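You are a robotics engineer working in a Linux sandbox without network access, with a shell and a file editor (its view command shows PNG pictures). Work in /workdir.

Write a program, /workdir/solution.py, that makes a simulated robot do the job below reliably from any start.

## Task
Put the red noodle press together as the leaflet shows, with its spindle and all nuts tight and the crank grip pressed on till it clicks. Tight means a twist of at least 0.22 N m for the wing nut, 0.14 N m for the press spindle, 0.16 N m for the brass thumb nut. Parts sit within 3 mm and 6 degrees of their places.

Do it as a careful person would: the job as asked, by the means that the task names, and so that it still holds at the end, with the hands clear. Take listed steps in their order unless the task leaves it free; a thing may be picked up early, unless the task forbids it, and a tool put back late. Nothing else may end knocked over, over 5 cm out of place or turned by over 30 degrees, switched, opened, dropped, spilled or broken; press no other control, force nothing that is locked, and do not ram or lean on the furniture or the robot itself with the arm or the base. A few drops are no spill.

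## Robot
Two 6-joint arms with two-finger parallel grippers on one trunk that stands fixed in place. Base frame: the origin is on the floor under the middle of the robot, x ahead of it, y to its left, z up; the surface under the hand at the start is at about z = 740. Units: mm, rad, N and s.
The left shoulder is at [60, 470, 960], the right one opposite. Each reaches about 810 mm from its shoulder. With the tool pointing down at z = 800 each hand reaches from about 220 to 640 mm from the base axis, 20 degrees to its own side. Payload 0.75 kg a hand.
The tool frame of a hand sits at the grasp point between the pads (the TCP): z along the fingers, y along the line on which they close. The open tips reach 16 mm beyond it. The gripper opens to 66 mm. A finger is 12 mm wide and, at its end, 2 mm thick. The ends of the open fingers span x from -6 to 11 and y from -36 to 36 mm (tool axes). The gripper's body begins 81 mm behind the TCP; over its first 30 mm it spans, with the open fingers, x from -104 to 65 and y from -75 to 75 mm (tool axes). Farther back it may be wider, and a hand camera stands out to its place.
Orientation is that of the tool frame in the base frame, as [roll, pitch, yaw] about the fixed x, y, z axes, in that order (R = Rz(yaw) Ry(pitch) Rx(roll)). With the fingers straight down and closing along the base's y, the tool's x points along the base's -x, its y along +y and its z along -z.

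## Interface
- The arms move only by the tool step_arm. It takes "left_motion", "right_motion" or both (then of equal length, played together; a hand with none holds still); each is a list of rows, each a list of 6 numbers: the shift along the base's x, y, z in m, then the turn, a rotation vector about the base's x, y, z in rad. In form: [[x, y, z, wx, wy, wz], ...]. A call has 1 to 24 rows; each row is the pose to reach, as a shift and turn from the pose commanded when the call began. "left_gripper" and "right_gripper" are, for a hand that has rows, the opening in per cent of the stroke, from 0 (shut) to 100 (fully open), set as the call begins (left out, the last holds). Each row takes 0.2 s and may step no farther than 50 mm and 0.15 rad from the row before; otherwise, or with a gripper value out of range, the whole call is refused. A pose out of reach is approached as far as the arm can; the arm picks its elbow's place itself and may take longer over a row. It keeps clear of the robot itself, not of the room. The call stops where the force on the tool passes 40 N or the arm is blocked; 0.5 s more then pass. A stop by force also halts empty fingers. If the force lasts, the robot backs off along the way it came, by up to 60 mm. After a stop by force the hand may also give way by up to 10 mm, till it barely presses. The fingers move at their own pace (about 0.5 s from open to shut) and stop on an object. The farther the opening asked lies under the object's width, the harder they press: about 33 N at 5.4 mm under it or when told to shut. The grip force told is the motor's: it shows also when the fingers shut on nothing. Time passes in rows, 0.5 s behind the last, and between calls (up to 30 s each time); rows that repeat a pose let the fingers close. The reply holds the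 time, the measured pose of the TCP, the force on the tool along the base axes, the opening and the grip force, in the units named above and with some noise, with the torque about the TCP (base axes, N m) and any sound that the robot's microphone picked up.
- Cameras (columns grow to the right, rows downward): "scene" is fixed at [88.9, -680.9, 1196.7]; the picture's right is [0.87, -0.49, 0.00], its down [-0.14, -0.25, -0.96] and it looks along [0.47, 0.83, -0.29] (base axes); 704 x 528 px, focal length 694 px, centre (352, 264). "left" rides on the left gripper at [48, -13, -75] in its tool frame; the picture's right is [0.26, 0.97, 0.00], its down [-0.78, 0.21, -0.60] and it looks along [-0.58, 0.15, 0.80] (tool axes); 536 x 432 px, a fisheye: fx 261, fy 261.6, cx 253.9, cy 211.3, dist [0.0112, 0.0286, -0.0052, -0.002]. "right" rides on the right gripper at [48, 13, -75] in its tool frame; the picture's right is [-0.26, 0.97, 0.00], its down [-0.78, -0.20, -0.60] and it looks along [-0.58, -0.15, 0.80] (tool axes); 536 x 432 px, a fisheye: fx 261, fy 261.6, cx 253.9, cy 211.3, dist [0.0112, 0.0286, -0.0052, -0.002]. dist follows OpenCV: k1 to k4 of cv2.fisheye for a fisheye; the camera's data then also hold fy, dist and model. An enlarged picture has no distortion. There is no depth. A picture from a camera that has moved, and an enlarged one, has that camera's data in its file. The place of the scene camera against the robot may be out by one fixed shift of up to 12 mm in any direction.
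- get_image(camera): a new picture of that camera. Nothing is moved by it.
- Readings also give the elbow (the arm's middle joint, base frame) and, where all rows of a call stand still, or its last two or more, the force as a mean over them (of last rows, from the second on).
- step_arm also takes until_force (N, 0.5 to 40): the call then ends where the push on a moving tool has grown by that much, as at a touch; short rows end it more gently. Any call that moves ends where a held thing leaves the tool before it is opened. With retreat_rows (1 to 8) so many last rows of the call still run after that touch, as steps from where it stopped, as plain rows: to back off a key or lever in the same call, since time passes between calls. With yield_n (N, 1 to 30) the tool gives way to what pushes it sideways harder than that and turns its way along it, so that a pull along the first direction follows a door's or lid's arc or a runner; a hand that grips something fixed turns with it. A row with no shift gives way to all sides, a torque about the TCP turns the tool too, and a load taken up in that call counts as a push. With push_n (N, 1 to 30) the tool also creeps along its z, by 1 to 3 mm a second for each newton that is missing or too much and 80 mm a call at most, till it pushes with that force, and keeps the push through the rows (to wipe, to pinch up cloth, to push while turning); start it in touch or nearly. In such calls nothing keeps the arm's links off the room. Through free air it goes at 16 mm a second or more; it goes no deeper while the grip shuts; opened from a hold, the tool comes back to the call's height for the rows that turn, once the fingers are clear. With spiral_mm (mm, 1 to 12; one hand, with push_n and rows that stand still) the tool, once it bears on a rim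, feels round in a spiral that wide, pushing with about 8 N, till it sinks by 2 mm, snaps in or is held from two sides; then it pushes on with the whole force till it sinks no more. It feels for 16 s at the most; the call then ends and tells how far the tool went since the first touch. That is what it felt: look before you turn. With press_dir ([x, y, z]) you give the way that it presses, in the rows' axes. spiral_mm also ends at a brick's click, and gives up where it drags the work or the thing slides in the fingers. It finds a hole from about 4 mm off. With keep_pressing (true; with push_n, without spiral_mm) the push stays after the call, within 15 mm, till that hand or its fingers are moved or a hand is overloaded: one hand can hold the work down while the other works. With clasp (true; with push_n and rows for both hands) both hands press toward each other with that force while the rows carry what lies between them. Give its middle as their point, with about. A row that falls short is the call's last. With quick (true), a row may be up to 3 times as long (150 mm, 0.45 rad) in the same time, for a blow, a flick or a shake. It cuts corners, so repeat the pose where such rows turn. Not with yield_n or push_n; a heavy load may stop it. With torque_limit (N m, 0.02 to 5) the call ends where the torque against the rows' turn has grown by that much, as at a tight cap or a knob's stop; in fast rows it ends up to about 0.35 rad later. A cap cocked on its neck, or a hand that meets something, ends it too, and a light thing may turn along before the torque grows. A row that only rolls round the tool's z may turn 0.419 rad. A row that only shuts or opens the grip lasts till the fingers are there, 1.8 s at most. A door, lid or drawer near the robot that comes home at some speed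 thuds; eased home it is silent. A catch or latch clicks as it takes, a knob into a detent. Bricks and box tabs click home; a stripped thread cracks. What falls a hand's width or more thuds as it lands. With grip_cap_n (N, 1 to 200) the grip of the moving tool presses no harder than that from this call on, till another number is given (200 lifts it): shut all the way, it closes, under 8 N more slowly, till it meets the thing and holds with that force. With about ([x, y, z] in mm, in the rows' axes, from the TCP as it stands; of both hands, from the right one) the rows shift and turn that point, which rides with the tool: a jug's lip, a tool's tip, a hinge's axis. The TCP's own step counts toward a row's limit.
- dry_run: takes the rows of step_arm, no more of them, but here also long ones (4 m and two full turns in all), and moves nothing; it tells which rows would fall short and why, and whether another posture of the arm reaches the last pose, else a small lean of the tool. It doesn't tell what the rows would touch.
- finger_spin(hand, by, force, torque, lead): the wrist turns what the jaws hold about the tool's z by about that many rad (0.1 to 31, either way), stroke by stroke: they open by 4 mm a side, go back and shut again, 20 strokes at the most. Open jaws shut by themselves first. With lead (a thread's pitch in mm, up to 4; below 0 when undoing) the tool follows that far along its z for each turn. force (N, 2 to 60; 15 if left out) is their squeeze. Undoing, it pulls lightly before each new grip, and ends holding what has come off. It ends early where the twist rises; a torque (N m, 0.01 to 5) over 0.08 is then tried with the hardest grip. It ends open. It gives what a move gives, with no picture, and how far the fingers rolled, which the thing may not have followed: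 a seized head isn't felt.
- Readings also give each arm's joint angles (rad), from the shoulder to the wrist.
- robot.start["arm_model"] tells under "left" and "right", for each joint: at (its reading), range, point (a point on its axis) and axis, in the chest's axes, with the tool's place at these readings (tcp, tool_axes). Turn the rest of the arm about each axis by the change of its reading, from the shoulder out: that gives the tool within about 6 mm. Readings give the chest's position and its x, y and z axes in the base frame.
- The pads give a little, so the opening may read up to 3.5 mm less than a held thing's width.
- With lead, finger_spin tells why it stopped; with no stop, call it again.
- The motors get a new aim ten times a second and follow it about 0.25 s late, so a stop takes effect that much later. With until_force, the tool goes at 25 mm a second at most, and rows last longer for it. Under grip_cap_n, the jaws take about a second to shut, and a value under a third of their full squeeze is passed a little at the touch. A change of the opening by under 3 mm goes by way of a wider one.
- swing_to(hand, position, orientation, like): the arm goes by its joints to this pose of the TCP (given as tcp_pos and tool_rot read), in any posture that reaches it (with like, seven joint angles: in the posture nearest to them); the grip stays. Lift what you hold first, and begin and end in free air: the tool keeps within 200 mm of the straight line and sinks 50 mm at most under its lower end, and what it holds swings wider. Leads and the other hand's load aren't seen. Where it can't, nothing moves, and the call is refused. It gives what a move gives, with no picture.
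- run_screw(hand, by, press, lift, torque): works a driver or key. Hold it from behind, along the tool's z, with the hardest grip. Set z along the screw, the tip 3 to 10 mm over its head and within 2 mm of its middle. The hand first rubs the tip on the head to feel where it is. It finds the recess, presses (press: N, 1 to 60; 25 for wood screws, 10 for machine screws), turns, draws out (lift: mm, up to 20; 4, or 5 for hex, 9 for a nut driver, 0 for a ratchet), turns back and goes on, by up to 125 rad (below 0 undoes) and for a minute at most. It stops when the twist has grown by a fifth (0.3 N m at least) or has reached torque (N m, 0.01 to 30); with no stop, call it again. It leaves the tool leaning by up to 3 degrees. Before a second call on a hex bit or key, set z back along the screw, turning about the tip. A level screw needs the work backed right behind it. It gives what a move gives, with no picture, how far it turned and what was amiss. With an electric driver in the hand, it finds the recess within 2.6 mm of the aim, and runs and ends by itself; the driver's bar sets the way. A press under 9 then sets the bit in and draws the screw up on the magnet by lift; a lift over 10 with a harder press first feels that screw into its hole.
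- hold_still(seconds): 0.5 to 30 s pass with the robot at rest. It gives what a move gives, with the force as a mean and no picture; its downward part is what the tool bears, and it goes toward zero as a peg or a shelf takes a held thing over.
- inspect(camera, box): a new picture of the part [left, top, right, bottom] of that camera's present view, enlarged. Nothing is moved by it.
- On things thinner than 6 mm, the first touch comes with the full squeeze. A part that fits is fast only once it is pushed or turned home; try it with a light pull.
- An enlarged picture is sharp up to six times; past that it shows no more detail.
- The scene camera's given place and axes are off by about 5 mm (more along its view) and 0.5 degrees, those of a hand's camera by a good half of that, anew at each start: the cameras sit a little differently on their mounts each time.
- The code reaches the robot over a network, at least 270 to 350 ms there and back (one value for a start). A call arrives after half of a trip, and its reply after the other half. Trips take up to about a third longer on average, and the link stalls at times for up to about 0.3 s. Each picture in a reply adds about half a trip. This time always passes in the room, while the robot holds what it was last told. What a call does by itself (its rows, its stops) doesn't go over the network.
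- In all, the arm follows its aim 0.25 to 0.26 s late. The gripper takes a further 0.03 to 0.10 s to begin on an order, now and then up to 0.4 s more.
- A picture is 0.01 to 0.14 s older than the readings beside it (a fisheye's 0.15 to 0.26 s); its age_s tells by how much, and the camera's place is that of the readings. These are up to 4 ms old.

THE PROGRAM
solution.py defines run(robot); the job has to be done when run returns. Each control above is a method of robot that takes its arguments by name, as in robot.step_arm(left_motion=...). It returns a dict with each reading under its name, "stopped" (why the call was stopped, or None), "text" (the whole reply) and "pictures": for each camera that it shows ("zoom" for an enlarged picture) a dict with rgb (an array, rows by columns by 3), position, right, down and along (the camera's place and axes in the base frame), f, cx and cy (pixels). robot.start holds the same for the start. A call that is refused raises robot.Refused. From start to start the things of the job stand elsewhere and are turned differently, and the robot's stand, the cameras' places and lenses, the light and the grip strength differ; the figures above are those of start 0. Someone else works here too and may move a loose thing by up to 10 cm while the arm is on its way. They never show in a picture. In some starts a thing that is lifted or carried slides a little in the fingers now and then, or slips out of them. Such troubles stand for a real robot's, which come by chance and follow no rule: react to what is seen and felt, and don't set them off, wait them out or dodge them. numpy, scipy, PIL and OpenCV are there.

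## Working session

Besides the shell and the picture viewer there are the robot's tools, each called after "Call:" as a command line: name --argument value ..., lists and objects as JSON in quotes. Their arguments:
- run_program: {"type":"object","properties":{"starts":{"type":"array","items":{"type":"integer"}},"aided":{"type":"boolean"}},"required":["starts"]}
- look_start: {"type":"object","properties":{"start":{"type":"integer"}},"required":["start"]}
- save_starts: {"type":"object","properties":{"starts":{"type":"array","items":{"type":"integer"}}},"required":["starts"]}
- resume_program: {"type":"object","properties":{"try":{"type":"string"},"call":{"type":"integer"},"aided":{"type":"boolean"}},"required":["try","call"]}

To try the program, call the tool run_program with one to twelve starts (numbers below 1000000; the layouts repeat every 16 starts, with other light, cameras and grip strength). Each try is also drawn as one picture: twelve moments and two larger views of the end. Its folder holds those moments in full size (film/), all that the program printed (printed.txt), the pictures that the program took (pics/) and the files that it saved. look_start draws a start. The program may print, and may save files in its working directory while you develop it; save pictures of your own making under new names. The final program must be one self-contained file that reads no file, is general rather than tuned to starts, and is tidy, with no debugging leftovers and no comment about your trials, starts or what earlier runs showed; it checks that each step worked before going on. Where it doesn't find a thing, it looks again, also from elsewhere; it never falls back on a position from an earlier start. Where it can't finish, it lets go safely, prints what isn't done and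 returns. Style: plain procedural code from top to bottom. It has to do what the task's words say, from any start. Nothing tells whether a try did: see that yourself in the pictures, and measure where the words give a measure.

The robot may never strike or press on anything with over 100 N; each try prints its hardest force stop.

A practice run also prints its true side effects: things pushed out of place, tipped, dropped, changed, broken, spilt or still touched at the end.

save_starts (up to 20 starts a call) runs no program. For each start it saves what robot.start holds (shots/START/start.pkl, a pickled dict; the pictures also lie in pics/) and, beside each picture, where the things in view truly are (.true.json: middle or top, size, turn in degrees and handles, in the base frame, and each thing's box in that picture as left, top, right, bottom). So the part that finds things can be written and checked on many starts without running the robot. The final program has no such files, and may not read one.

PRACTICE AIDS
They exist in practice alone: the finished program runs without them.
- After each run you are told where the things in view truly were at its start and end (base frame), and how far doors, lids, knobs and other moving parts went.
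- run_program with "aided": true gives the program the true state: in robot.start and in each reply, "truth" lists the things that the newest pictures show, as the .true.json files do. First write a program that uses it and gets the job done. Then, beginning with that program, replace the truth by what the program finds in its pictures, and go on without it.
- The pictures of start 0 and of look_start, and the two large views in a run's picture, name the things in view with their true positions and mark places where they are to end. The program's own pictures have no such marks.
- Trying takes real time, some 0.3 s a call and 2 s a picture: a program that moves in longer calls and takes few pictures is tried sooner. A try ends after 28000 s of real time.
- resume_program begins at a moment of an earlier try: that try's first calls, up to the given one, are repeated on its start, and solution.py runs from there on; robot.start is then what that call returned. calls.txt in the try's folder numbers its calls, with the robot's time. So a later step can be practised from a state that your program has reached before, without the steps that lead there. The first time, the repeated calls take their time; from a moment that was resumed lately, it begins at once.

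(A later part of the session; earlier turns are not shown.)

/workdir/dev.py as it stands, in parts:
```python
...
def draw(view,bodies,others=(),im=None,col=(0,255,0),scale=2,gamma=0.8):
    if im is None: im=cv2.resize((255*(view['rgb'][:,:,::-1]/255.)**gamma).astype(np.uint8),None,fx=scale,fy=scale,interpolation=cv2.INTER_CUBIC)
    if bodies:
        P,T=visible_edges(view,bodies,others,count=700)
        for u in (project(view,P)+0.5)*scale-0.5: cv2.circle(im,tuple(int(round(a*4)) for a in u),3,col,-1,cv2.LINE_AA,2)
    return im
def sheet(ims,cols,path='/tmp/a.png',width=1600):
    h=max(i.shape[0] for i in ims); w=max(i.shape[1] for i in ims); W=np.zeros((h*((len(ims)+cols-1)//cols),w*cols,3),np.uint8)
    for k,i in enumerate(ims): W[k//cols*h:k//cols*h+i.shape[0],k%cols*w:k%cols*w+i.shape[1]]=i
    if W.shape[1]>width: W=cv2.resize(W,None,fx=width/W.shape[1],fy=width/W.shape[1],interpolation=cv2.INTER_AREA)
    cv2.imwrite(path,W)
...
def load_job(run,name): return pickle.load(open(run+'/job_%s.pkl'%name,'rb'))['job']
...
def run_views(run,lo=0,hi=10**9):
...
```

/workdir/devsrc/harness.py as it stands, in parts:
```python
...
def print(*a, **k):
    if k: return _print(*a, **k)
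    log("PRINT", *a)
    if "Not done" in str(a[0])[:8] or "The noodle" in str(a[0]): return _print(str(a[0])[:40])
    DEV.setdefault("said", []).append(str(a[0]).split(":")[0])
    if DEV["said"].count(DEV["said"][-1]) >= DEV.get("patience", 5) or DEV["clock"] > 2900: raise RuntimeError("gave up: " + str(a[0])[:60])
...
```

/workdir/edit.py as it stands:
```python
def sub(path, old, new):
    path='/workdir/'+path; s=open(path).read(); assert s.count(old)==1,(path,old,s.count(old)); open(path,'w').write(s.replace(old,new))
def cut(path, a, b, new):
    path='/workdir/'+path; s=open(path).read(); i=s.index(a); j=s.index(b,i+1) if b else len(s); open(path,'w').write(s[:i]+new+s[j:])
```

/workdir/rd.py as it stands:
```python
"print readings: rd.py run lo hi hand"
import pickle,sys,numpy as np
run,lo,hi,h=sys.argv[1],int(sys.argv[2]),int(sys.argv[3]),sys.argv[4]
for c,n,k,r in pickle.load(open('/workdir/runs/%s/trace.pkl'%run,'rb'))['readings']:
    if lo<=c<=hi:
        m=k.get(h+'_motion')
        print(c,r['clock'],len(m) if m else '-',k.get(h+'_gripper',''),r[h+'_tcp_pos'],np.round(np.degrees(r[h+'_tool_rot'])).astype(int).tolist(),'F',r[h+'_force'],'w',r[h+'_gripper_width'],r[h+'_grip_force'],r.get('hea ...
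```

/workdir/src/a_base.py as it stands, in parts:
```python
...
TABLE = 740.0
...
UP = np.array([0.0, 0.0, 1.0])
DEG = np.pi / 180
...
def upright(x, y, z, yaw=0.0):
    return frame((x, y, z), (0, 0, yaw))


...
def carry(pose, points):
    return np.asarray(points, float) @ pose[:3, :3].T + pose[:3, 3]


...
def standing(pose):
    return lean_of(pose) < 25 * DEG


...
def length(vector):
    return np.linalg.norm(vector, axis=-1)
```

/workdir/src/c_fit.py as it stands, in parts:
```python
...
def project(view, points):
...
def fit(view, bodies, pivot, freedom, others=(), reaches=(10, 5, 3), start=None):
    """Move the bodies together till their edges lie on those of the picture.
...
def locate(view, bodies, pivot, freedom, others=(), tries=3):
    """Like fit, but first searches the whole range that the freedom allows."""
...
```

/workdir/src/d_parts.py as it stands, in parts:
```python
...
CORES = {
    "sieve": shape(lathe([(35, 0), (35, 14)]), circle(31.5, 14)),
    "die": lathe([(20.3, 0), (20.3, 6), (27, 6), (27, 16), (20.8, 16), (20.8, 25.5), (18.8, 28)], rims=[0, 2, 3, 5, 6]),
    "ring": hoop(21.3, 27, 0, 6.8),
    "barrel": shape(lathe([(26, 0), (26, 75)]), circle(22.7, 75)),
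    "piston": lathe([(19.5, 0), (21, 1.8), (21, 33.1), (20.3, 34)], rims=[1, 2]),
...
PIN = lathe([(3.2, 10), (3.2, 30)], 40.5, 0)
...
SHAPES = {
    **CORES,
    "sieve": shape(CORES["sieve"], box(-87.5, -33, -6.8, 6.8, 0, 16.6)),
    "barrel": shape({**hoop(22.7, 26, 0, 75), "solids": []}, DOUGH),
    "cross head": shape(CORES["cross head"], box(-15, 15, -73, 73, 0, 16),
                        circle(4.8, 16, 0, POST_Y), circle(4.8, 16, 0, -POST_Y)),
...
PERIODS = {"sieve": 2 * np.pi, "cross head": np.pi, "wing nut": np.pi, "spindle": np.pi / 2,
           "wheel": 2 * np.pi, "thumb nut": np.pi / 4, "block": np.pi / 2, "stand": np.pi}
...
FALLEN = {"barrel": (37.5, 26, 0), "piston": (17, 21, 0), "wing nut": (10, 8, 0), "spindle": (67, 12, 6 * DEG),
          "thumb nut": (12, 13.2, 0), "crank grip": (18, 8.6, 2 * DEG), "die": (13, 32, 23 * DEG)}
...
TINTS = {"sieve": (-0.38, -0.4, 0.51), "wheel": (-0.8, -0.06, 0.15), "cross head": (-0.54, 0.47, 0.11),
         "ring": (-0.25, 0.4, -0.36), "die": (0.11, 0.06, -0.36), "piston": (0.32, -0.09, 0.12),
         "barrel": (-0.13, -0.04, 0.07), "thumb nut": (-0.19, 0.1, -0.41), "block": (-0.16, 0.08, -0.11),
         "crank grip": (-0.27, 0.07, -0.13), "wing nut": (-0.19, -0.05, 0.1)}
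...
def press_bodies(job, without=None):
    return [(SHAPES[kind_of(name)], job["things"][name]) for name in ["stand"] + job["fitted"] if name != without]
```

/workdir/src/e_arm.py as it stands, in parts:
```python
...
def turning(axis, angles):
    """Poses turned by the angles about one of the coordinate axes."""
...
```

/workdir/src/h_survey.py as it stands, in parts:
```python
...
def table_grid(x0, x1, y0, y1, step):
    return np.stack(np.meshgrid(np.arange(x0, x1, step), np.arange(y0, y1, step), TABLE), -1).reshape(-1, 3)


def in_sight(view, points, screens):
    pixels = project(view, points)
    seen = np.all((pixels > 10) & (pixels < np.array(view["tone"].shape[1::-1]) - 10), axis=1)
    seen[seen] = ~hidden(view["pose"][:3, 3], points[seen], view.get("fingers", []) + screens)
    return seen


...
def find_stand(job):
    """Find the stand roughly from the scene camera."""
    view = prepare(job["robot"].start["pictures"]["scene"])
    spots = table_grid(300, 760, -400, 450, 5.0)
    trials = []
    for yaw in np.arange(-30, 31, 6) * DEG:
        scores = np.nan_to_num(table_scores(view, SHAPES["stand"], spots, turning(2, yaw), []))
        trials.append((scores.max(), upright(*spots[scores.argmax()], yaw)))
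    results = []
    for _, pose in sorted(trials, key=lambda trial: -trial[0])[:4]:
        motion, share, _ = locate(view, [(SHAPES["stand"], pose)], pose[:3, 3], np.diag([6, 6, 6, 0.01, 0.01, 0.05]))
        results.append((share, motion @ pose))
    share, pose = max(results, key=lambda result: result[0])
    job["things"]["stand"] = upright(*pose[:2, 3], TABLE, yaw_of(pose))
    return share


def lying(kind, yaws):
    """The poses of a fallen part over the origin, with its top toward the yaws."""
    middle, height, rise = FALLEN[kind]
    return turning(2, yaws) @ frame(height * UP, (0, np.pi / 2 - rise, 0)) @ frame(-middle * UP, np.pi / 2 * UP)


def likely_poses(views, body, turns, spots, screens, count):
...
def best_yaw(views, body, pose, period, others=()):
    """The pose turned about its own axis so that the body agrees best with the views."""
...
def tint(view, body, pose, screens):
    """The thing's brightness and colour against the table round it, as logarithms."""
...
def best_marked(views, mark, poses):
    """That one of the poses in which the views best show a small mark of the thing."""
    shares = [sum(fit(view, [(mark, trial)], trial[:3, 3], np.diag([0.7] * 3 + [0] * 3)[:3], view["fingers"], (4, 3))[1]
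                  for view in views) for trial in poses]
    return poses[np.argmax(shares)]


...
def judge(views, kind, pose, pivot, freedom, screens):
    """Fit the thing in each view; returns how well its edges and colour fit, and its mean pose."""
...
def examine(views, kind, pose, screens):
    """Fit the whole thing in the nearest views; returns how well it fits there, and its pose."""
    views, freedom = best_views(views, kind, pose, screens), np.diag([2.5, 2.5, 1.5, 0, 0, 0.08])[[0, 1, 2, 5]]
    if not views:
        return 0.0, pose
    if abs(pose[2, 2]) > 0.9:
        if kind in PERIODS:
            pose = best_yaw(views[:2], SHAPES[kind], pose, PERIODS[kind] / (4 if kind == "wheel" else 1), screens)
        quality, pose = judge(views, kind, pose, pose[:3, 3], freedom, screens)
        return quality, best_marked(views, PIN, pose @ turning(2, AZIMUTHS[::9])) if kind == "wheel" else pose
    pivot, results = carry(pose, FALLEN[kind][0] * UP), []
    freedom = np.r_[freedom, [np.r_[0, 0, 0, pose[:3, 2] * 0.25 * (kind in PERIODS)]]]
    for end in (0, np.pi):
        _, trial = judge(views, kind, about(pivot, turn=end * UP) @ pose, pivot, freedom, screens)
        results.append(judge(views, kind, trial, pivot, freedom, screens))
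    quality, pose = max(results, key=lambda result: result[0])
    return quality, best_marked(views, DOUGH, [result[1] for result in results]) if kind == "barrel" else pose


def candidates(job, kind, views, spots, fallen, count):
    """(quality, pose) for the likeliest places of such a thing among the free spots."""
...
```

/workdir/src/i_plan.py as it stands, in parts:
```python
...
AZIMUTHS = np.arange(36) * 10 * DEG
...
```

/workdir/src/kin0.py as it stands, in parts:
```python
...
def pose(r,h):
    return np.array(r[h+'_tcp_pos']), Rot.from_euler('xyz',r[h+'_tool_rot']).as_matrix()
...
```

View /tmp/a.png

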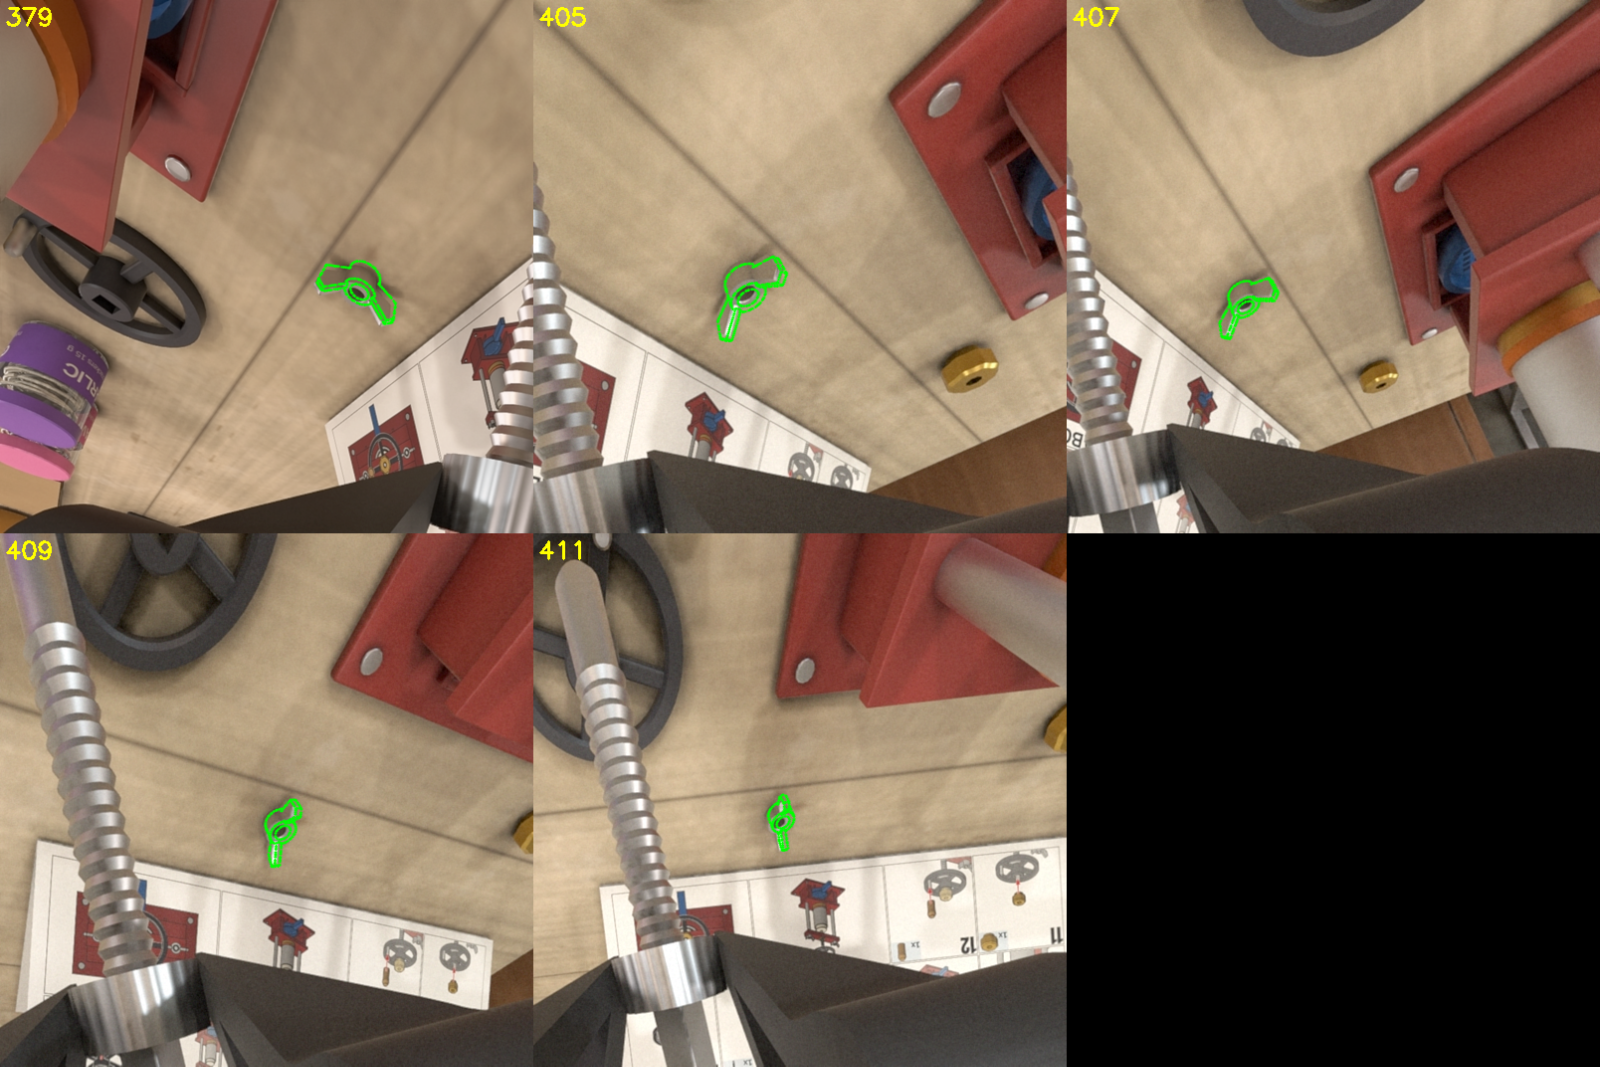

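```bash
cd /workdir && python3 - <<'E'
exec(open('dev.py').read())
run='runs/029_start114'
V=run_views(run,378,466)
job=load_job(run,'wingnut1'); pose=upright(640,-1,TABLE,-168*DEG); del job['things']['wing nut 2']
print(TINTS['wing nut'])
fr=np.diag([2.5, 2.5, 1.5, 0, 0, 0.08])[[0, 1, 2, 5]]
ims=[]
for c,v in V.items():
    if not in_sight(v,pose[None,:3,3]+10*UP,press_bodies(job))[0]: continue
    m,s,_=fit(v,[(SHAPES['wing nut'],pose)],pose[:3,3],fr,press_bodies(job)+v['fingers'],(12,9,5,3))
    cand=candidates(job,'wing nut',[v],table_grid(540,740,-100,100,4.0),False,7)
    print(c,v['hand'],'detail %.2f'%(v['f']/length((pose-v['pose'])[:3,3])),'%.2f'%s,tint(v,SHAPES['wing nut'],m@pose,press_bodies(job)),[('%.2f'%q,p[:2,3].round().tolist()) for q,p in sorted(cand,key=lambda r:-r[0])[:2]])
    if c in (379,405,407,409,447,443):
        u=project(v,pose[None,:3,3]+10*UP)[0].astype(int); im=draw(v,[(SHAPES['wing nut'],m@pose)],scale=4); im0=draw(v,[],scale=4)
        r=int(4*28*v['f']/length((pose-v['pose'])[:3,3]))
        for i in (im0,im): ims.append(cv2.resize(i[max(4*u[1]-r,0):4*u[1]+r,max(4*u[0]-r,0):4*u[0]+r],(400,400)))
sheet(ims,4)
E
sed -n 1,100p src/d_parts.py
```

```text
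(-0.19, -0.05, 0.1)
379 left detail 1.58 0.57 [-0.3  -0.01  0.03] [('0.58', [640.0, -5.0]), ('0.24', [712.0, 23.0])]
405 right detail 1.74 0.58 [-0.28 -0.02  0.05] [('0.30', [636.0, -4.0]), ('0.22', [716.0, 76.0])]
407 right detail 1.32 0.60 [-0.27 -0.02  0.05] [('0.60', [639.0, -3.0]), ('0.28', [715.0, 85.0])]
409 right detail 1.30 0.56 [-0.26 -0.04  0.1 ] [('0.56', [640.0, -4.0]), ('0.39', [710.0, 56.0])]
411 right detail 1.10 0.41 [-0.13 -0.06  0.11] [('0.62', [640.0, -4.0]), ('0.15', [717.0, 51.0])]
430 right detail 1.03 0.56 [-0.26 -0.05  0.1 ] [('0.49', [637.0, -4.0]), ('0.22', [664.0, -24.0])]
447 left detail 2.41 0.58 [-0.29 -0.01  0.03] [('0.26', [643.0, -3.0]), ('0.13', [668.0, -4.0])]
459 right detail 1.75 0.57 [-0.27 -0.02  0.05] [('0.28', [635.0, -3.0]), ('0.13', [665.0, -28.0])]
461 right detail 1.33 0.59 [-0.27 -0.01  0.05] [('0.58', [639.0, -4.0]), ('0.32', [715.0, 85.0])]
463 right detail 1.48 0.58 [-0.26 -0.04  0.09] [('0.57', [640.0, -4.0]), ('0.09', [698.0, -56.0])]
465 right detail 1.11 0.53 [-0.12 -0.06  0.12] [('0.62', [640.0, -4.0]), ('0.34', [699.0, -80.0])]
# ---------------------------------------------------------------- the things of the job
# Each stands upright on z = 0 of its own frame. The stand's x points away from the robot.

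POST_Y = 58.0
SQUARE = [(1, 1), (1, -1), (-1, -1), (-1, 1)]
ON_EDGE = frame(turn=(np.pi / 2, 0, 0))
WING = [(7, 2.1), (18.6, 8.3), (19.8, 18.5), (16.5, 21.6), (6.6, 12)]

CORES = {
    "sieve": shape(lathe([(35, 0), (35, 14)]), circle(31.5, 14)),
    "die": lathe([(20.3, 0), (20.3, 6), (27, 6), (27, 16), (20.8, 16), (20.8, 25.5), (18.8, 28)], rims=[0, 2, 3, 5, 6]),
    "ring": hoop(21.3, 27, 0, 6.8),
    "barrel": shape(lathe([(26, 0), (26, 75)]), circle(22.7, 75)),
    "piston": lathe([(19.5, 0), (21, 1.8), (21, 33.1), (20.3, 34)], rims=[1, 2]),
    "cross head": shape(lathe([(12, 16), (12, 20)]), circle(7.3, 20)),
    "wing nut": shape(lathe([(8, 0), (8, 12)]), circle(4.7, 12)),
    "spindle": shape(lathe([(4.3, 0), (5.1, 0.8), (5.1, 22), (5.8, 22), (5.8, 85), (14, 85), (14, 99)], rims=[0, 5, 6]),
                     lathe([(3.85, 120), (3.85, 133), (2.8, 134.3)], rims=[2])),
    "wheel": shape(hoop(38, 45, 0, 10), lathe([(13, 0), (13, 22)], rims=[1])),
    "thumb nut": shape(lathe([(9, 0), (9, 7), (13.4, 7), (13.4, 18), (11.7, 20)], rims=[0, 2, 4]), circle(4.1, 20)),
    "crank grip": shape(lathe([(8, 0), (8, 22), (9, 29.7), (6, 36)], rims=[0, 3]), {"bulges": [(9, 29.7, (0.13, -0.48))]}),
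    "tub": lathe([(26, 0), (26, 56), (28, 56), (28, 68)], rims=[0, 2, 3]),
    "block": shape(box(-30, 30, -30, 30, 0, 49), circle(7.3, 49)),
}
PIN = lathe([(3.2, 10), (3.2, 30)], 40.5, 0)
SHANK = box(-4.75, 4.75, -4.75, 4.75, 99, 120)
DOUGH = shape(circle(22.5, 10), circle(22.5, 55), {"solids": lathe([(22, 10), (22, 55)])["solids"] + hoop(22.7, 26, 0, 75)["solids"]})
SHAPES = {
    **CORES,
    "sieve": shape(CORES["sieve"], box(-87.5, -33, -6.8, 6.8, 0, 16.6)),
    "barrel": shape({**hoop(22.7, 26, 0, 75), "solids": []}, DOUGH),
    "cross head": shape(CORES["cross head"], box(-15, 15, -73, 73, 0, 16),
                        circle(4.8, 16, 0, POST_Y), circle(4.8, 16, 0, -POST_Y)),
    "wing nut": shape(CORES["wing nut"],
                      *[prism([(side * x, z) for x, z in WING], -1.7, 1.7, ON_EDGE) for side in (1, -1)]),
    "spindle": shape(CORES["spindle"], SHANK),
    "wheel": shape(CORES["wheel"], PIN,
                   *[line((5.4 * a, 5.4 * b, 22), (5.4 * b, -5.4 * a, 22)) for a, b in SQUARE],
                   *[prism([(12, -3.7), (38.5, -3.7), (38.5, 3.7), (12, 3.7)], 1, 7.6, upright(0, 0, 0, k * np.pi / 2))
                     for k in range(4)]),
    "thumb nut": shape(lathe([(9, 0), (9, 7), (13.4, 7), (13.4, 18), (11.5, 20)], rims=[0]),
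                       *[circle(r, z, lobes=-0.03) for r, z in ((13.6, 7), (13.6, 18), (11.7, 20), (4.1, 20))]),
    "stand": shape(box(-54.7, 54.7, -89.5, 89.5, 0, 8), box(-36, 36, -72, 72, 62.3, 72), circle(21, 72),
                   box(35.7, 39.8, -40.2, 40.2, 8, 14.8),
                   *[lathe([(4.3, 8), (4.3, 10.4)], 43 * a, 78 * b, [1]) for a, b in SQUARE],
                   *[piece for side in (1, -1) for piece in (
                       box(-29.6, 29.6, side * 50.3, side * 65.3, 8, 62.3),
                       box(-39.8, 35.5, side * 36.5, side * 40.2, 8, 14.8),
                       lathe([(6.3, 72), (6.3, 200.2), (3.7, 200.2), (3.7, 229), (2.9, 230)],
                             0, side * POST_Y, [0, 1, 4]))]),
}
RIMS = {kind: skin(body) for kind, body in SHAPES.items()}
# The turn after which a thing looks the same again; round things aren't listed.
PERIODS = {"sieve": 2 * np.pi, "cross head": np.pi, "wing nut": np.pi, "spindle": np.pi / 2,
           "wheel": 2 * np.pi, "thumb nut": np.pi / 4, "block": np.pi / 2, "stand": np.pi}
# How a fallen part lies: the point of its axis over its spot, that point's height, and the axis' rise.
FALLEN = {"barrel": (37.5, 26, 0), "piston": (17, 21, 0), "wing nut": (10, 8, 0), "spindle": (67, 12, 6 * DEG),
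          "thumb nut": (12, 13.2, 0), "crank grip": (18, 8.6, 2 * DEG), "die": (13, 32, 23 * DEG)}
# These may also land upside down. The die, let go as above, drops on to its foot by itself.
INVERTIBLE = ("die", "barrel", "thumb nut")
# Brightness, redness and blueness against the table, the plainest things first.
TINTS = {"sieve": (-0.38, -0.4, 0.51), "wheel": (-0.8, -0.06, 0.15), "cross head": (-0.54, 0.47, 0.11),
         "ring": (-0.25, 0.4, -0.36), "die": (0.11, 0.06, -0.36), "piston": (0.32, -0.09, 0.12),
         "barrel": (-0.13, -0.04, 0.07), "thumb nut": (-0.19, 0.1, -0.41), "block": (-0.16, 0.08, -0.11),
         "crank grip": (-0.27, 0.07, -0.13), "wing nut": (-0.19, -0.05, 0.1)}
SEARCH_ORDER = tuple(TINTS) + ("spindle",)
# The leaflet's order. Each part has its mate, its seat in the mate's frame, and how far it goes in.
SEATS = {
    "sieve": ("stand", (0, 0, 8), 0),
    "die": ("stand", (0, 0, 66), 6),
    "ring": ("die", (0, 0, 16), 12),
    "barrel": ("die", (0, 0, 22.8), 5.2),
    "piston": ("barrel", (0, 0, 55), 20),
    "cross head": ("stand", (0, 0, 200.2), 30),
    "wing nut 1": ("stand", (0, POST_Y, 216.2), 14),
    "wing nut 2": ("stand", (0, -POST_Y, 216.2), 14),
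    "spindle": ("cross head", (0, 0, -20), 40),
    "wheel": ("spindle", (0, 0, 98.7), 35.5),
    "thumb nut": ("spindle", (0, 0, 120.5), 14),
    "crank grip": ("wheel", (40.5, 0, 10), 20),
}
PARTS = tuple(SEATS)
# The pitch of each thread, and how far above its seat the part meets it.
THREADS = {"wing nut": (1.25, 8.0), "spindle": (4.0, 12.0), "thumb nut": (1.25, 8.0)}
CATCH = 2.5  # how far above its seat the crank grip meets its catch


def kind_of(name):
    return name.rstrip(" 0123456789")


def to_do(job):
    return [name for name in PARTS if name not in job["fitted"]]


def bodies_of(job, without=()):
    """(shape, pose) of all things that stand on the table or sit on the press."""
    return [(SHAPES[kind_of(name)], pose) for name, pose in job["things"].items() if name not in without]
```

View /tmp/a.png

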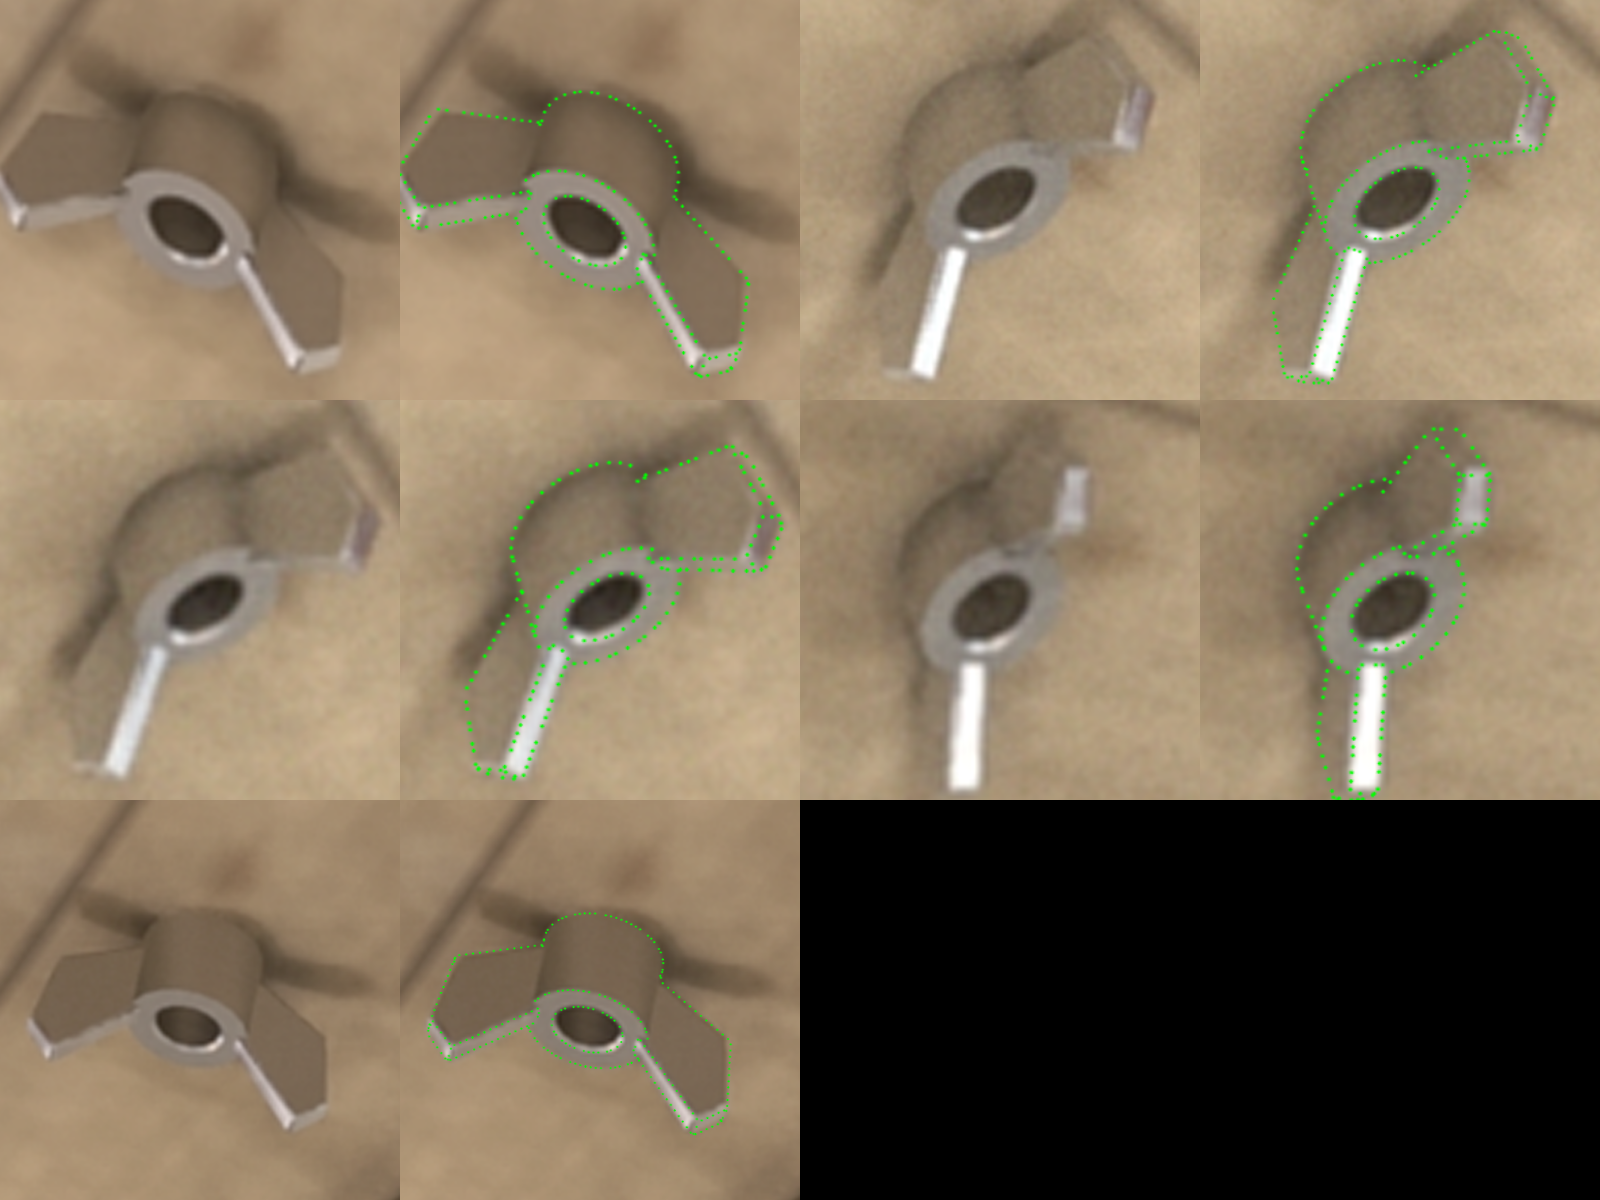

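```bash
cd /workdir && python3 - <<'E'
from edit import *
sub('src/h_survey.py','''    if abs(pose[2, 2]) > 0.9:
        if kind in PERIODS:
            pose = best_yaw(views[:2], SHAPES[kind], pose, PERIODS[kind] / (4 if kind == "wheel" else 1), screens)
        quality, pose = judge(views, kind, pose, pose[:3, 3], freedom, screens)
        return quality, best_marked(views, PIN, pose @ turning(2, AZIMUTHS[::9])) if kind == "wheel" else pose
    pivot, results = carry(pose, FALLEN[kind][0] * UP), []
''','''    results = []
    if abs(pose[2, 2]) > 0.9:
        for view in [None] + views[:2]:
            trial = pose
            if view:
                trial = locate(view, [(CORES[kind], pose)], pose[:3, 3], freedom[:2], screens + view["fingers"])[0] @ pose
            if kind in PERIODS:
                trial = best_yaw([view or views[0]], SHAPES[kind], trial, PERIODS[kind] / (4 if kind == "wheel" else 1), screens)
            results.append(judge(views, kind, trial, trial[:3, 3], freedom, screens))
            quality, best = max(results, key=lambda result: result[0])
            if not 0.17 < quality < 0.5:
                break
        return quality, best_marked(views, PIN, best @ turning(2, AZIMUTHS[::9])) if kind == "wheel" else best
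    pivot = carry(pose, FALLEN[kind][0] * UP)
''')
E
python3 - <<'E'
exec(open('dev.py').read())
run='runs/029_start114'
V=run_views(run,378,466)
job=load_job(run,'wingnut1'); pose=upright(640,-1,TABLE,-168*DEG); del job['things']['wing nut 2']
for cs in [(379,),(405,),(407,),(409,),(411,),(430,),(447,),(459,),(405,407),(405,407,409),(405,407,409,411),(459,461),(459,461,463,465)]:
    t=time.time(); cand=candidates(job,'wing nut',[V[c] for c in cs],table_grid(540,740,-100,100,4.0),len(cs)>1,7)
    print(cs,[('%.2f'%q,p[:2,3].round().tolist(),standing(p)) for q,p in sorted(cand,key=lambda r:-r[0])[:3]],'%.1fs'%(time.time()-t))
E
sed -n 100,200p src/c_fit.py
```

```text
(379,) [('0.58', [640.0, -5.0], np.True_), ('0.24', [712.0, 23.0], np.True_), ('0.20', [668.0, -5.0], np.True_)] 1.5s
(405,) [('0.57', [640.0, -4.0], np.True_), ('0.22', [716.0, 76.0], np.True_), ('0.15', [705.0, -45.0], np.True_)] 1.4s
(407,) [('0.60', [639.0, -3.0], np.True_), ('0.29', [715.0, 85.0], np.True_), ('0.04', [712.0, 64.0], np.True_)] 0.8s
(409,) [('0.56', [640.0, -4.0], np.True_), ('0.39', [710.0, 56.0], np.True_), ('0.25', [699.0, -8.0], np.True_)] 1.0s
(411,) [('0.62', [640.0, -4.0], np.True_), ('0.15', [717.0, 51.0], np.True_)] 0.4s
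(430,) [('0.49', [637.0, -4.0], np.True_), ('0.23', [664.0, -23.0], np.True_), ('0.18', [593.0, -4.0], np.True_)] 1.2s
(447,) [('0.59', [640.0, -5.0], np.True_), ('0.13', [668.0, -4.0], np.True_), ('0.11', [714.0, 20.0], np.True_)] 0.9s
(459,) [('0.56', [639.0, -4.0], np.True_), ('0.13', [665.0, -28.0], np.True_), ('0.03', [713.0, 59.0], np.True_)] 0.9s
(405, 407) [('0.59', [639.0, -4.0], np.True_), ('0.37', [635.0, -13.0], np.False_), ('0.33', [664.0, -1.0], np.False_)] 6.5s
(405, 407, 409) [('0.59', [640.0, -4.0], np.True_), ('0.34', [638.0, -16.0], np.False_), ('0.33', [664.0, -1.0], np.False_)] 8.7s
(405, 407, 409, 411) [('0.59', [640.0, -4.0], np.True_), ('0.43', [721.0, -83.0], np.False_), ('0.37', [732.0, 90.0], np.False_)] 10.3s
(459, 461) [('0.58', [639.0, -4.0], np.True_), ('0.45', [636.0, -13.0], np.False_), ('0.30', [702.0, 41.0], np.True_)] 9.3s
(459, 461, 463, 465) [('0.58', [640.0, -4.0], np.True_), ('0.43', [717.0, -86.0], np.False_), ('0.35', [692.0, 45.0], np.False_)] 9.0s

def fit(view, bodies, pivot, freedom, others=(), reaches=(10, 5, 3), start=None):
    """Move the bodies together till their edges lie on those of the picture.

    Each row of freedom is one standard deviation of a possible (shift, turn) about the pivot.
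    Returns the motion, the share of edge points that found an edge, and the covariance of
    the shift and turn.
    """
    amounts = np.zeros(len(freedom)) if start is None else np.array(start, float)
    share, information = 0.0, np.eye(len(freedom))

    def motion_of(values):
        return about(pivot, *np.split(values @ freedom, 2))

    for reach in reaches:
        motion = motion_of(amounts)
        points, tangents = visible_edges(view, [(body, motion @ pose) for body, pose in bodies], others)
        if len(points) < 12:
            return motion, 0.0, freedom.T @ freedom
        pixels, normals = image_normals(view, points, tangents)
        offsets, strength = edge_peaks(view, pixels, normals, reach)
        points = carry(inverse(motion), points)
        slopes = np.stack([((project(view, carry(motion_of(amounts + 1e-3 * unit), points)) - pixels) * normals).sum(1)
                           for unit in np.eye(len(freedom))], 1) * 1e3
        rows, change = np.arange(len(points)), np.zeros(len(freedom))
        for width in np.geomspace(0.6 * reach, max(0.25 * reach, 0.9), 6):
            gaps = offsets - (slopes @ change)[:, None]
            liking = strength * np.exp(-0.5 * (gaps / width) ** 2)
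            best = liking.argmax(1)
            weights = liking[rows, best] / (3 * width) ** 2
            information = slopes.T @ (slopes * weights[:, None]) + np.eye(len(freedom))
            change = np.linalg.solve(information, slopes.T @ (weights * offsets[rows, best]) - amounts)
        amounts += change
        share = (strength * np.exp(-0.5 * ((offsets - (slopes @ change)[:, None]) / 1.2) ** 2)).max(1).mean()
    return motion_of(amounts), share, freedom.T @ np.linalg.inv(information) @ freedom


def edge_field(view, shrink):
    """How strongly each pixel of the shrunk picture is an edge, for 12 directions of the normal."""
    key = ("field", shrink)
    if key not in view:
        tone = cv2.resize(np.log(view["tone"]), None, fx=1 / shrink, fy=1 / shrink, interpolation=cv2.INTER_AREA)
        gx, gy = (cv2.Sobel(tone, cv2.CV_32F, *order, scale=1 / 8) for order in ((1, 0), (0, 1)))
        xx, yy, xy = (gx * gx).sum(2), (gy * gy).sum(2), (gx * gy).sum(2)
        power = np.sqrt(xx + yy)
        power = power / (power + 0.04) / (xx + yy + 1e-9)
        angles = np.arange(12, dtype=np.float32) * np.float32(np.pi / 6)
        view[key] = np.stack([power * ((xx - yy) * np.cos(a) + 2 * xy * np.sin(a)) for a in angles])
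    return view[key]


def edge_scores(view, pixels, normals, shrink):
    """Mean agreement of the picture's edges with sets of pixels (..., point, 2) and their normals."""
    field = edge_field(view, shrink)
    bins = np.rint(np.arctan2(normals[..., 1], normals[..., 0]) * 12 / np.pi).astype(int) % 12
    column, row = np.moveaxis(((pixels + 0.5) / shrink).astype(int), -1, 0)
    inside = (column >= 0) & (column < field.shape[2]) & (row >= 0) & (row < field.shape[1])
    return (field[bins, row * inside, column * inside] * inside).mean(-1)


def locate(view, bodies, pivot, freedom, others=(), tries=3):
    """Like fit, but first searches the whole range that the freedom allows."""
    points, tangents = visible_edges(view, bodies, others, count=160)
    if len(points) < 12:
        return np.eye(4), 0.0, freedom.T @ freedom
    pixels, normals = image_normals(view, points, tangents)
    flow = np.stack([project(view, carry(about(pivot, *np.split(1e-3 * row, 2)), points)) - pixels
                     for row in freedom]) * 1e3
    modes, spread, _ = np.linalg.svd((flow * normals).sum(2) / np.sqrt(len(points)), full_matrices=False)
    for shrink in (2, 3, 4, 6, 8, 12):
        halves = np.floor(2.5 * spread / (0.8 * shrink)).astype(int)
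        if np.prod(2 * halves + 1.0) < 25000:
            break
    grid = np.stack(np.meshgrid(*[np.arange(-n, n + 1) * 0.8 * shrink / (s + 1e-9)
                                  for n, s in zip(halves, spread)]), -1).reshape(-1, len(spread))
    grid = grid[length(grid) < 3.2]
    moved = pixels + np.tensordot(grid @ modes.T, flow, 1)
    scores = edge_scores(view, moved, normals, shrink) - 0.004 * length(grid) ** 2
    results = []
    for _ in range(tries):
        best = scores.argmax()
        if np.isinf(scores[best]):
            break
        results.append(fit(view, bodies, pivot, freedom, others, (2 * shrink + 2, shrink + 2, 3), modes @ grid[best]))
        scores[length((grid - grid[best]) * spread) < 2 * shrink] = -np.inf
    return max(results, key=lambda result: result[1])
```

```bash
cd /workdir && python3 - <<'E'
from edit import *
sub('src/h_survey.py','''                trial = best_yaw([view or views[0]], SHAPES[kind], trial, PERIODS[kind] / (4 if kind == "wheel" else 1), screens)
''','''                period = PERIODS[kind] / (4 if kind == "wheel" else 1)
                trial = best_yaw([view] if view else views[:2], SHAPES[kind], trial, period, screens)
''')
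E
awk '$1>=499 && $1<=512' runs/029_start127/log.txt | cut -c1-170;  python3 rd.py 029_start127 500 512 left | cut -c1-160; cat src/e_arm.py; cat plan_view.py
```

```text
 499 1215.9     fit in sight_press 0.63 [1.2, 1.7, -0.3] [0.1, 0.1, 0.1] sd [0.2, 0.2, 0.3]
 499 1215.9     fit in sight_seated 0.61 [-0.0, 0.1, -0.0] [-0.2, 0.4, 0.0] sd [0.5, 0.4, 0.2]
 499 1215.9     fit in sight_seated 0.61 [0.2, -0.0, -1.0] [-0.2, 0.2, 0.0] sd [0.5, 0.5, 0.3]
 499 1215.9   sight_seated spindle True [0.2, -0.0, -1.0] lean 0.3 yaw -84.4 
 499 1215.9 == saved spindle at call 499
 499 1215.9 TAKE wheel cost 9.0 left z[0.7, -0.2, -0.7] at [593.1, 1.8, 740.0] [-0.0, -0.0, -176.1] to [391.5, 346.9, 740.0] [0.0, 0.0, 20.0] False
 502 1232.1     fit in sight_part 0.61 [2.1, 4.8, -1.1] [0.0, 0.0, 0.2] sd [0.1, 0.1, 0.2]
 506 1238.8   settle miss 0.52/0.9 F[-7.3, 8.9, 3.7]
 507 1240.1   set_grip 0 -> 24.6
 508 1242.2 PRINT wheel: there is no clear way for the hand
 508 1242.2 PRINT wheel: there is no clear way for the hand
 508 1242.2 PRINT wheel: there is no clear way for the hand
 509 1273.2 STOPPED stopped in row 1 (left hand): the held thing left the tool; the commanded pose is now the measured one
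 509 1273.2 PRINT wheel: the left hand was stopped: stopped in row 1 (left hand): the held thing left the tool; the commanded pose is now the measured one
500 1227.9 24 60.60606060606061 [489.6, 32.6, 906.9] [129, -22, 76] F [0.0, -1.3, 1.4] w 40.0 0.0  
501 1232.1 17 60.60606060606061 [551.6, 10.8, 810.7] [177, -49, -12] F [-6.1, 6.7, 2.0] w 40.0 0.1  
503 1235.1 6  [575.3, 8.7, 778.6] [177, -48, -12] F [-7.9, 8.0, 2.8] w 40.0 0.1  
504 1236.5 3  [580.5, 9.1, 769.6] [177, -48, -12] F [-6.8, 8.1, 3.4] w 40.0 0.1  
505 1237.6 1  [583.3, 6.9, 764.5] [177, -48, -12] F [-7.2, 7.2, 3.5] w 40.0 0.2  
506 1238.8 1  [584.1, 7.0, 764.5] [177, -48, -12] F [-7.3, 8.9, 3.7] w 40.0 0.2  
507 1240.1 1 0.0 [584.3, 6.7, 764.7] [177, -48, -12] F [-8.6, 7.7, 2.7] w 24.6 33.8  
508 1242.2 6  [582.6, 10.0, 799.5] [178, -47, -12] F [7.5, -8.6, -5.3] w 25.8 0.7  
509 1273.2 24  [580.9, 7.1, 807.3] [177, -47, -12] F [1.5, -1.1, 0.4] w 0.0 25.2  stopped in row 1 (left hand): the held thing left the tool; 
510 1274.5 1 57.57575757575758 [581.3, 7.3, 807.5] [178, -47, -12] F [1.1, -0.6, 0.5] w 38.0 0.1  
511 1277.0 8  [550.5, 18.6, 846.5] [178, -47, -13] F [8.5, -7.5, -2.8] w 38.0 0.1  
512 1283.0 24 100.0 [446.9, 84.0, 997.2] [152, 3, 93] F [-5.1, 7.3, -1.6] w 66.1 0.1  
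# ---------------------------------------------------------------- the arm and the room it needs
# Joints: waist, shoulder, elbow, forearm roll, wrist pitch, wrist roll.

UPPER_ARM, FOREARM, HAND = np.array([59.55, 0, 300]), 300.0, 199.74
JOINT_AXES = (2, 1, 1, 2, 1, 2)
JOINT_LOW = np.array([-2.6, -1.6, 0.5, -2.85, 0.25, -2.85])
JOINT_HIGH = np.array([2.6, 1.16, 2.9, 2.85, 2.05, 2.85])
STROKE = 66.0
DECK = (181.0, 837.0)  # front and top of the plate that the arms stand on
TIP = np.array([2.6, 0.0, 16.0])


def turning(axis, angles):
    """Poses turned by the angles about one of the coordinate axes."""
    poses = np.tile(np.eye(4), np.shape(angles) + (1, 1))
    a, b = (axis + 1) % 3, (axis + 2) % 3
    poses[..., a, a] = poses[..., b, b] = np.cos(angles)
    poses[..., b, a] = np.sin(angles)
    poses[..., a, b] = -poses[..., b, a]
    return poses


def links(arm, joints):
    """The frame behind each joint, and last that of the tool."""
    frames, pose = [], frame(arm["shoulder"])
    for index, reach in enumerate((0 * UP, UPPER_ARM, FOREARM * UP, 0 * UP, 0 * UP, HAND * UP)):
        frames.append(pose @ turning(JOINT_AXES[index], joints[..., index]))
        pose = frames[-1] @ frame(reach)
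    return frames + [pose]


def tool_at(arm, joints):
    return links(arm, joints)[-1]


def joints_for(arm, poses):
    """The joints that give the tool these poses, with the elbow up and the wrist bent forward."""
    wrist = poses[..., :3, 3] - HAND * poses[..., :3, 2] - arm["shoulder"]
    upper, kink = length(UPPER_ARM), np.arctan2(UPPER_ARM[0], UPPER_ARM[2])
    waist = np.arctan2(wrist[..., 1], wrist[..., 0])
    bend = np.arccos(np.clip((length(wrist) ** 2 - upper ** 2 - FOREARM ** 2) / (2 * upper * FOREARM), -1, 1))
    rise = (np.arctan2(length(wrist[..., :2]), wrist[..., 2])
            - np.arctan2(FOREARM * np.sin(bend), upper + FOREARM * np.cos(bend)))
    rest = turning(1, -rise - bend) @ turning(2, -waist) @ poses
    return np.stack([waist, rise - kink, bend + kink, np.arctan2(rest[..., 1, 2], rest[..., 0, 2]),
                     np.arccos(np.clip(rest[..., 2, 2], -1, 1)), np.arctan2(rest[..., 2, 1], -rest[..., 2, 0])], -1)


def in_range(joints):
    return np.all((joints > JOINT_LOW) & (joints < JOINT_HIGH), axis=-1)


def strain(joints):
    """A cost for postures in which the arm is nearly stretched or the wrist nearly straight."""
    return (3 * np.maximum(1.15 - joints[..., 2], 0) ** 2 + 3 * np.maximum(0.7 - joints[..., 4], 0) ** 2
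            + 0.05 * joints[..., 3] ** 2 + 0.02 * joints[..., 5] ** 2)


def heading(azimuth, tilt):
    """The tool's turn with its fingers tilted from straight down toward the azimuth, camera below."""
    return turning(2, azimuth) @ turning(1, np.pi - np.asarray(tilt))


def shifted(poses, shift):
    poses = np.array(poses) + np.zeros(np.shape(shift)[:-1] + (4, 4))
    poses[..., :3, 3] += shift
    return poses


def rest_pose(arm):
    return shifted(heading(0, 0.3), arm["shoulder"] + (220, 0, 130))


def other_arm(job, arm):
    return job["arms"][HANDS[1 - HANDS.index(arm["hand"])]]


def finger_corners(opening, z):
    """The corners of both fingers' sections at the given z of the tool."""
    wide = np.interp(z, (-81, -60, -52, 16), (22, 26, 27, 5.6))
    inner, outer = np.interp(z, (-81, 16), (7, 0)), np.interp(z, (-81, -48, 16), (26, 26, 2))
    return np.array([[(TIP[0] + x * wide, side * (opening / 2 + y), z) for x in (-1, 1) for y in (inner, outer)]
                     for side in (1, -1)])


def fingertips(opening):
    """The three edges of each fingertip that the hand's camera sees against the room."""
    edges = (((7.0, 0, 16.4), (-1.6, 0, 16.4)), ((-2.6, 0.1, 15.4), (-10.4, 2.2, -9.6)), ((8.0, 2, 15.4), (13.5, 12, -9.6)))
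    return shape(*[line(*[(x, side * (opening / 2 + y), z) for x, y, z in edge]) for edge in edges for side in (1, -1)])


def fingers(opening):
    """The fingers as a shape that hides things, drawn a little thicker than they are."""
    corners = np.concatenate([finger_corners(opening, z) for z in (-81, -52, 16)], 1)
    swell = 1.2 * np.array([(a, b, c) for a, b in SQUARE for c in (1, -1)])
    return shape({"solids": [solid((finger[:, None] + swell).reshape(-1, 3)) for finger in corners]})


def hand_balls(arm, opening):
    """Balls (x, y, z, radius) in the tool frame that cover the hand."""
    corners = np.stack([finger_corners(opening, z) for z in (16, 9, 2, -6, -14, -23, -32, -41, -50, -60, -70)])
    points = np.concatenate([corners.reshape(-1, 3), corners[:, :, 1::2].mean(2).reshape(-1, 3)])
    rail = [(x, y, -93, 13) for x in (-8, 13) for y in np.linspace(-66, 66, 9)]
    wrist = [(-8, 0, -120, 25), (8, 0, -120, 25), (0, 0, -145, 32), (0, 0, -172, 33), (0, 0, -200, 38), (-48, 0, -127, 20)]
    housing = [(x, y, z, 17) for x, z in ((-72, -130), (-90, -115), (-92, -128)) for y in (-10, 10)]
    camera = [(55, arm["lens"][1, 3], -80, 12), (38, arm["lens"][1, 3], -80, 7)]
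    return np.r_[np.c_[points, np.zeros(len(points))], rail, wrist, housing, camera]


def distance_to(bodies, points, reach=90.0):
    """Signed distance of the points from the nearest of the bodies, or the reach where none lies within it."""
    reach = reach + np.zeros(points.shape[:-1])
    nearest = reach.copy()
    for body, pose in bodies:
        middle, half = body["bounds"].mean(0), np.ptp(body["bounds"], axis=0) / 2
        beyond = abs(points - carry(pose, middle)) - abs(pose[:3, :3]) @ half
        near = np.maximum(np.maximum(beyond[..., 0], beyond[..., 1]), beyond[..., 2]) < reach
        if near.any():
            x, y, z, dx, dy, dz, radius = np.array(body["blocks"], np.float32).T[:, :, None]
            local = carry(inverse(pose), points[near]).astype(np.float32).T
            x, y, z = abs(local[0] - x) - dx, abs(local[1] - y) - dy, abs(local[2] - z) - dz
            aside = np.hypot(np.maximum(x, 0), np.maximum(y, 0)) + np.minimum(np.maximum(x, y), 0) - radius
            gaps = np.hypot(np.maximum(aside, 0), np.maximum(z, 0)) + np.minimum(np.maximum(aside, z), 0)
            nearest[near] = np.minimum(nearest[near], gaps.min(0))
    return nearest


def rim_of(kind, pose):
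    return carry(pose, RIMS[kind])


def clearance(job, arm, joints, opening, bodies, load=None, enough=24.0):
    """For each posture, the least room between the arm, with its load (name, pose in the tool), and all else."""
    frames = links(arm, joints)
    balls = hand_balls(arm, opening)
    if load:
        points = rim_of(kind_of(load[0]), load[1])
        balls = np.r_[balls, np.c_[points, np.zeros(len(points))]]
    centres = balls[:, :3] @ np.swapaxes(frames[-1][..., :3, :3], -1, -2) + frames[-1][..., None, :3, 3]
    share = np.array([[0.4], [0.55], [0.7], [0.85]])
    forearm = frames[2][..., None, :3, 3] * (1 - share) + frames[3][..., None, :3, 3] * share
    centres = np.concatenate([centres, forearm], -2)
    radii, tips = np.r_[balls[:, 3], [40] * 4], np.r_[balls[:, 2] > 0, [False] * 4]
    x, y, z = np.moveaxis(carry(inverse(job["things"]["stand"]), centres), -1, 0)
    table, leaflet, cupboard = z + 5.5 * tips, 175 + 0.45 * z - x, np.maximum.reduce([370 - y, z - 260, -60 - x])
    unseen = np.maximum(y + 360, z - 110)
    misread = np.minimum(tool_at(arm, joints - arm["offsets"]) - frames[-1], 0)[..., None, :3, 3]
    deck = ((centres + misread)[..., ::2] - DECK).max(-1)
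    parked = length(centres - carry(rest_pose(other_arm(job, arm)), (-20, 0, -90))) - 125
    gaps = np.minimum.reduce([distance_to(bodies, centres, radii + enough), table, leaflet, cupboard, unseen, deck, parked])
    return (gaps + 2.5 * tips - radii).min(-1)


exec(open('/workdir/dry.py').read().split('if __name__')[0])
def top(job,marks=()):
    im=np.full((520,430,3),255,np.uint8); f=lambda p:(int((430-p[1]+job['things']['stand'][1,3]-160)*0.8),int((720-p[0])*0.9))
    for n,p in job['things'].items():
        for q in carry(p,np.concatenate(SHAPES[kind_of(n)]['edges'])[::2,:3]): cv2.circle(im,f(q),0,(0,0,0),-1)
        cv2.putText(im,n[:3],f(p[:3,3]),0,0.4,(0,0,255),1)
    for q in marks: cv2.circle(im,f(q),2,(0,160,0),-1)
    return im
if __name__=="__main__":
    ims=[]
    for s in map(int,sys.argv[1:]):
        im=top(dry_job(s)); cv2.putText(im,str(s),(5,20),0,0.7,(255,0,0),2); ims.append(im[30:,:])
    sheet(ims,4,width=1500)
```

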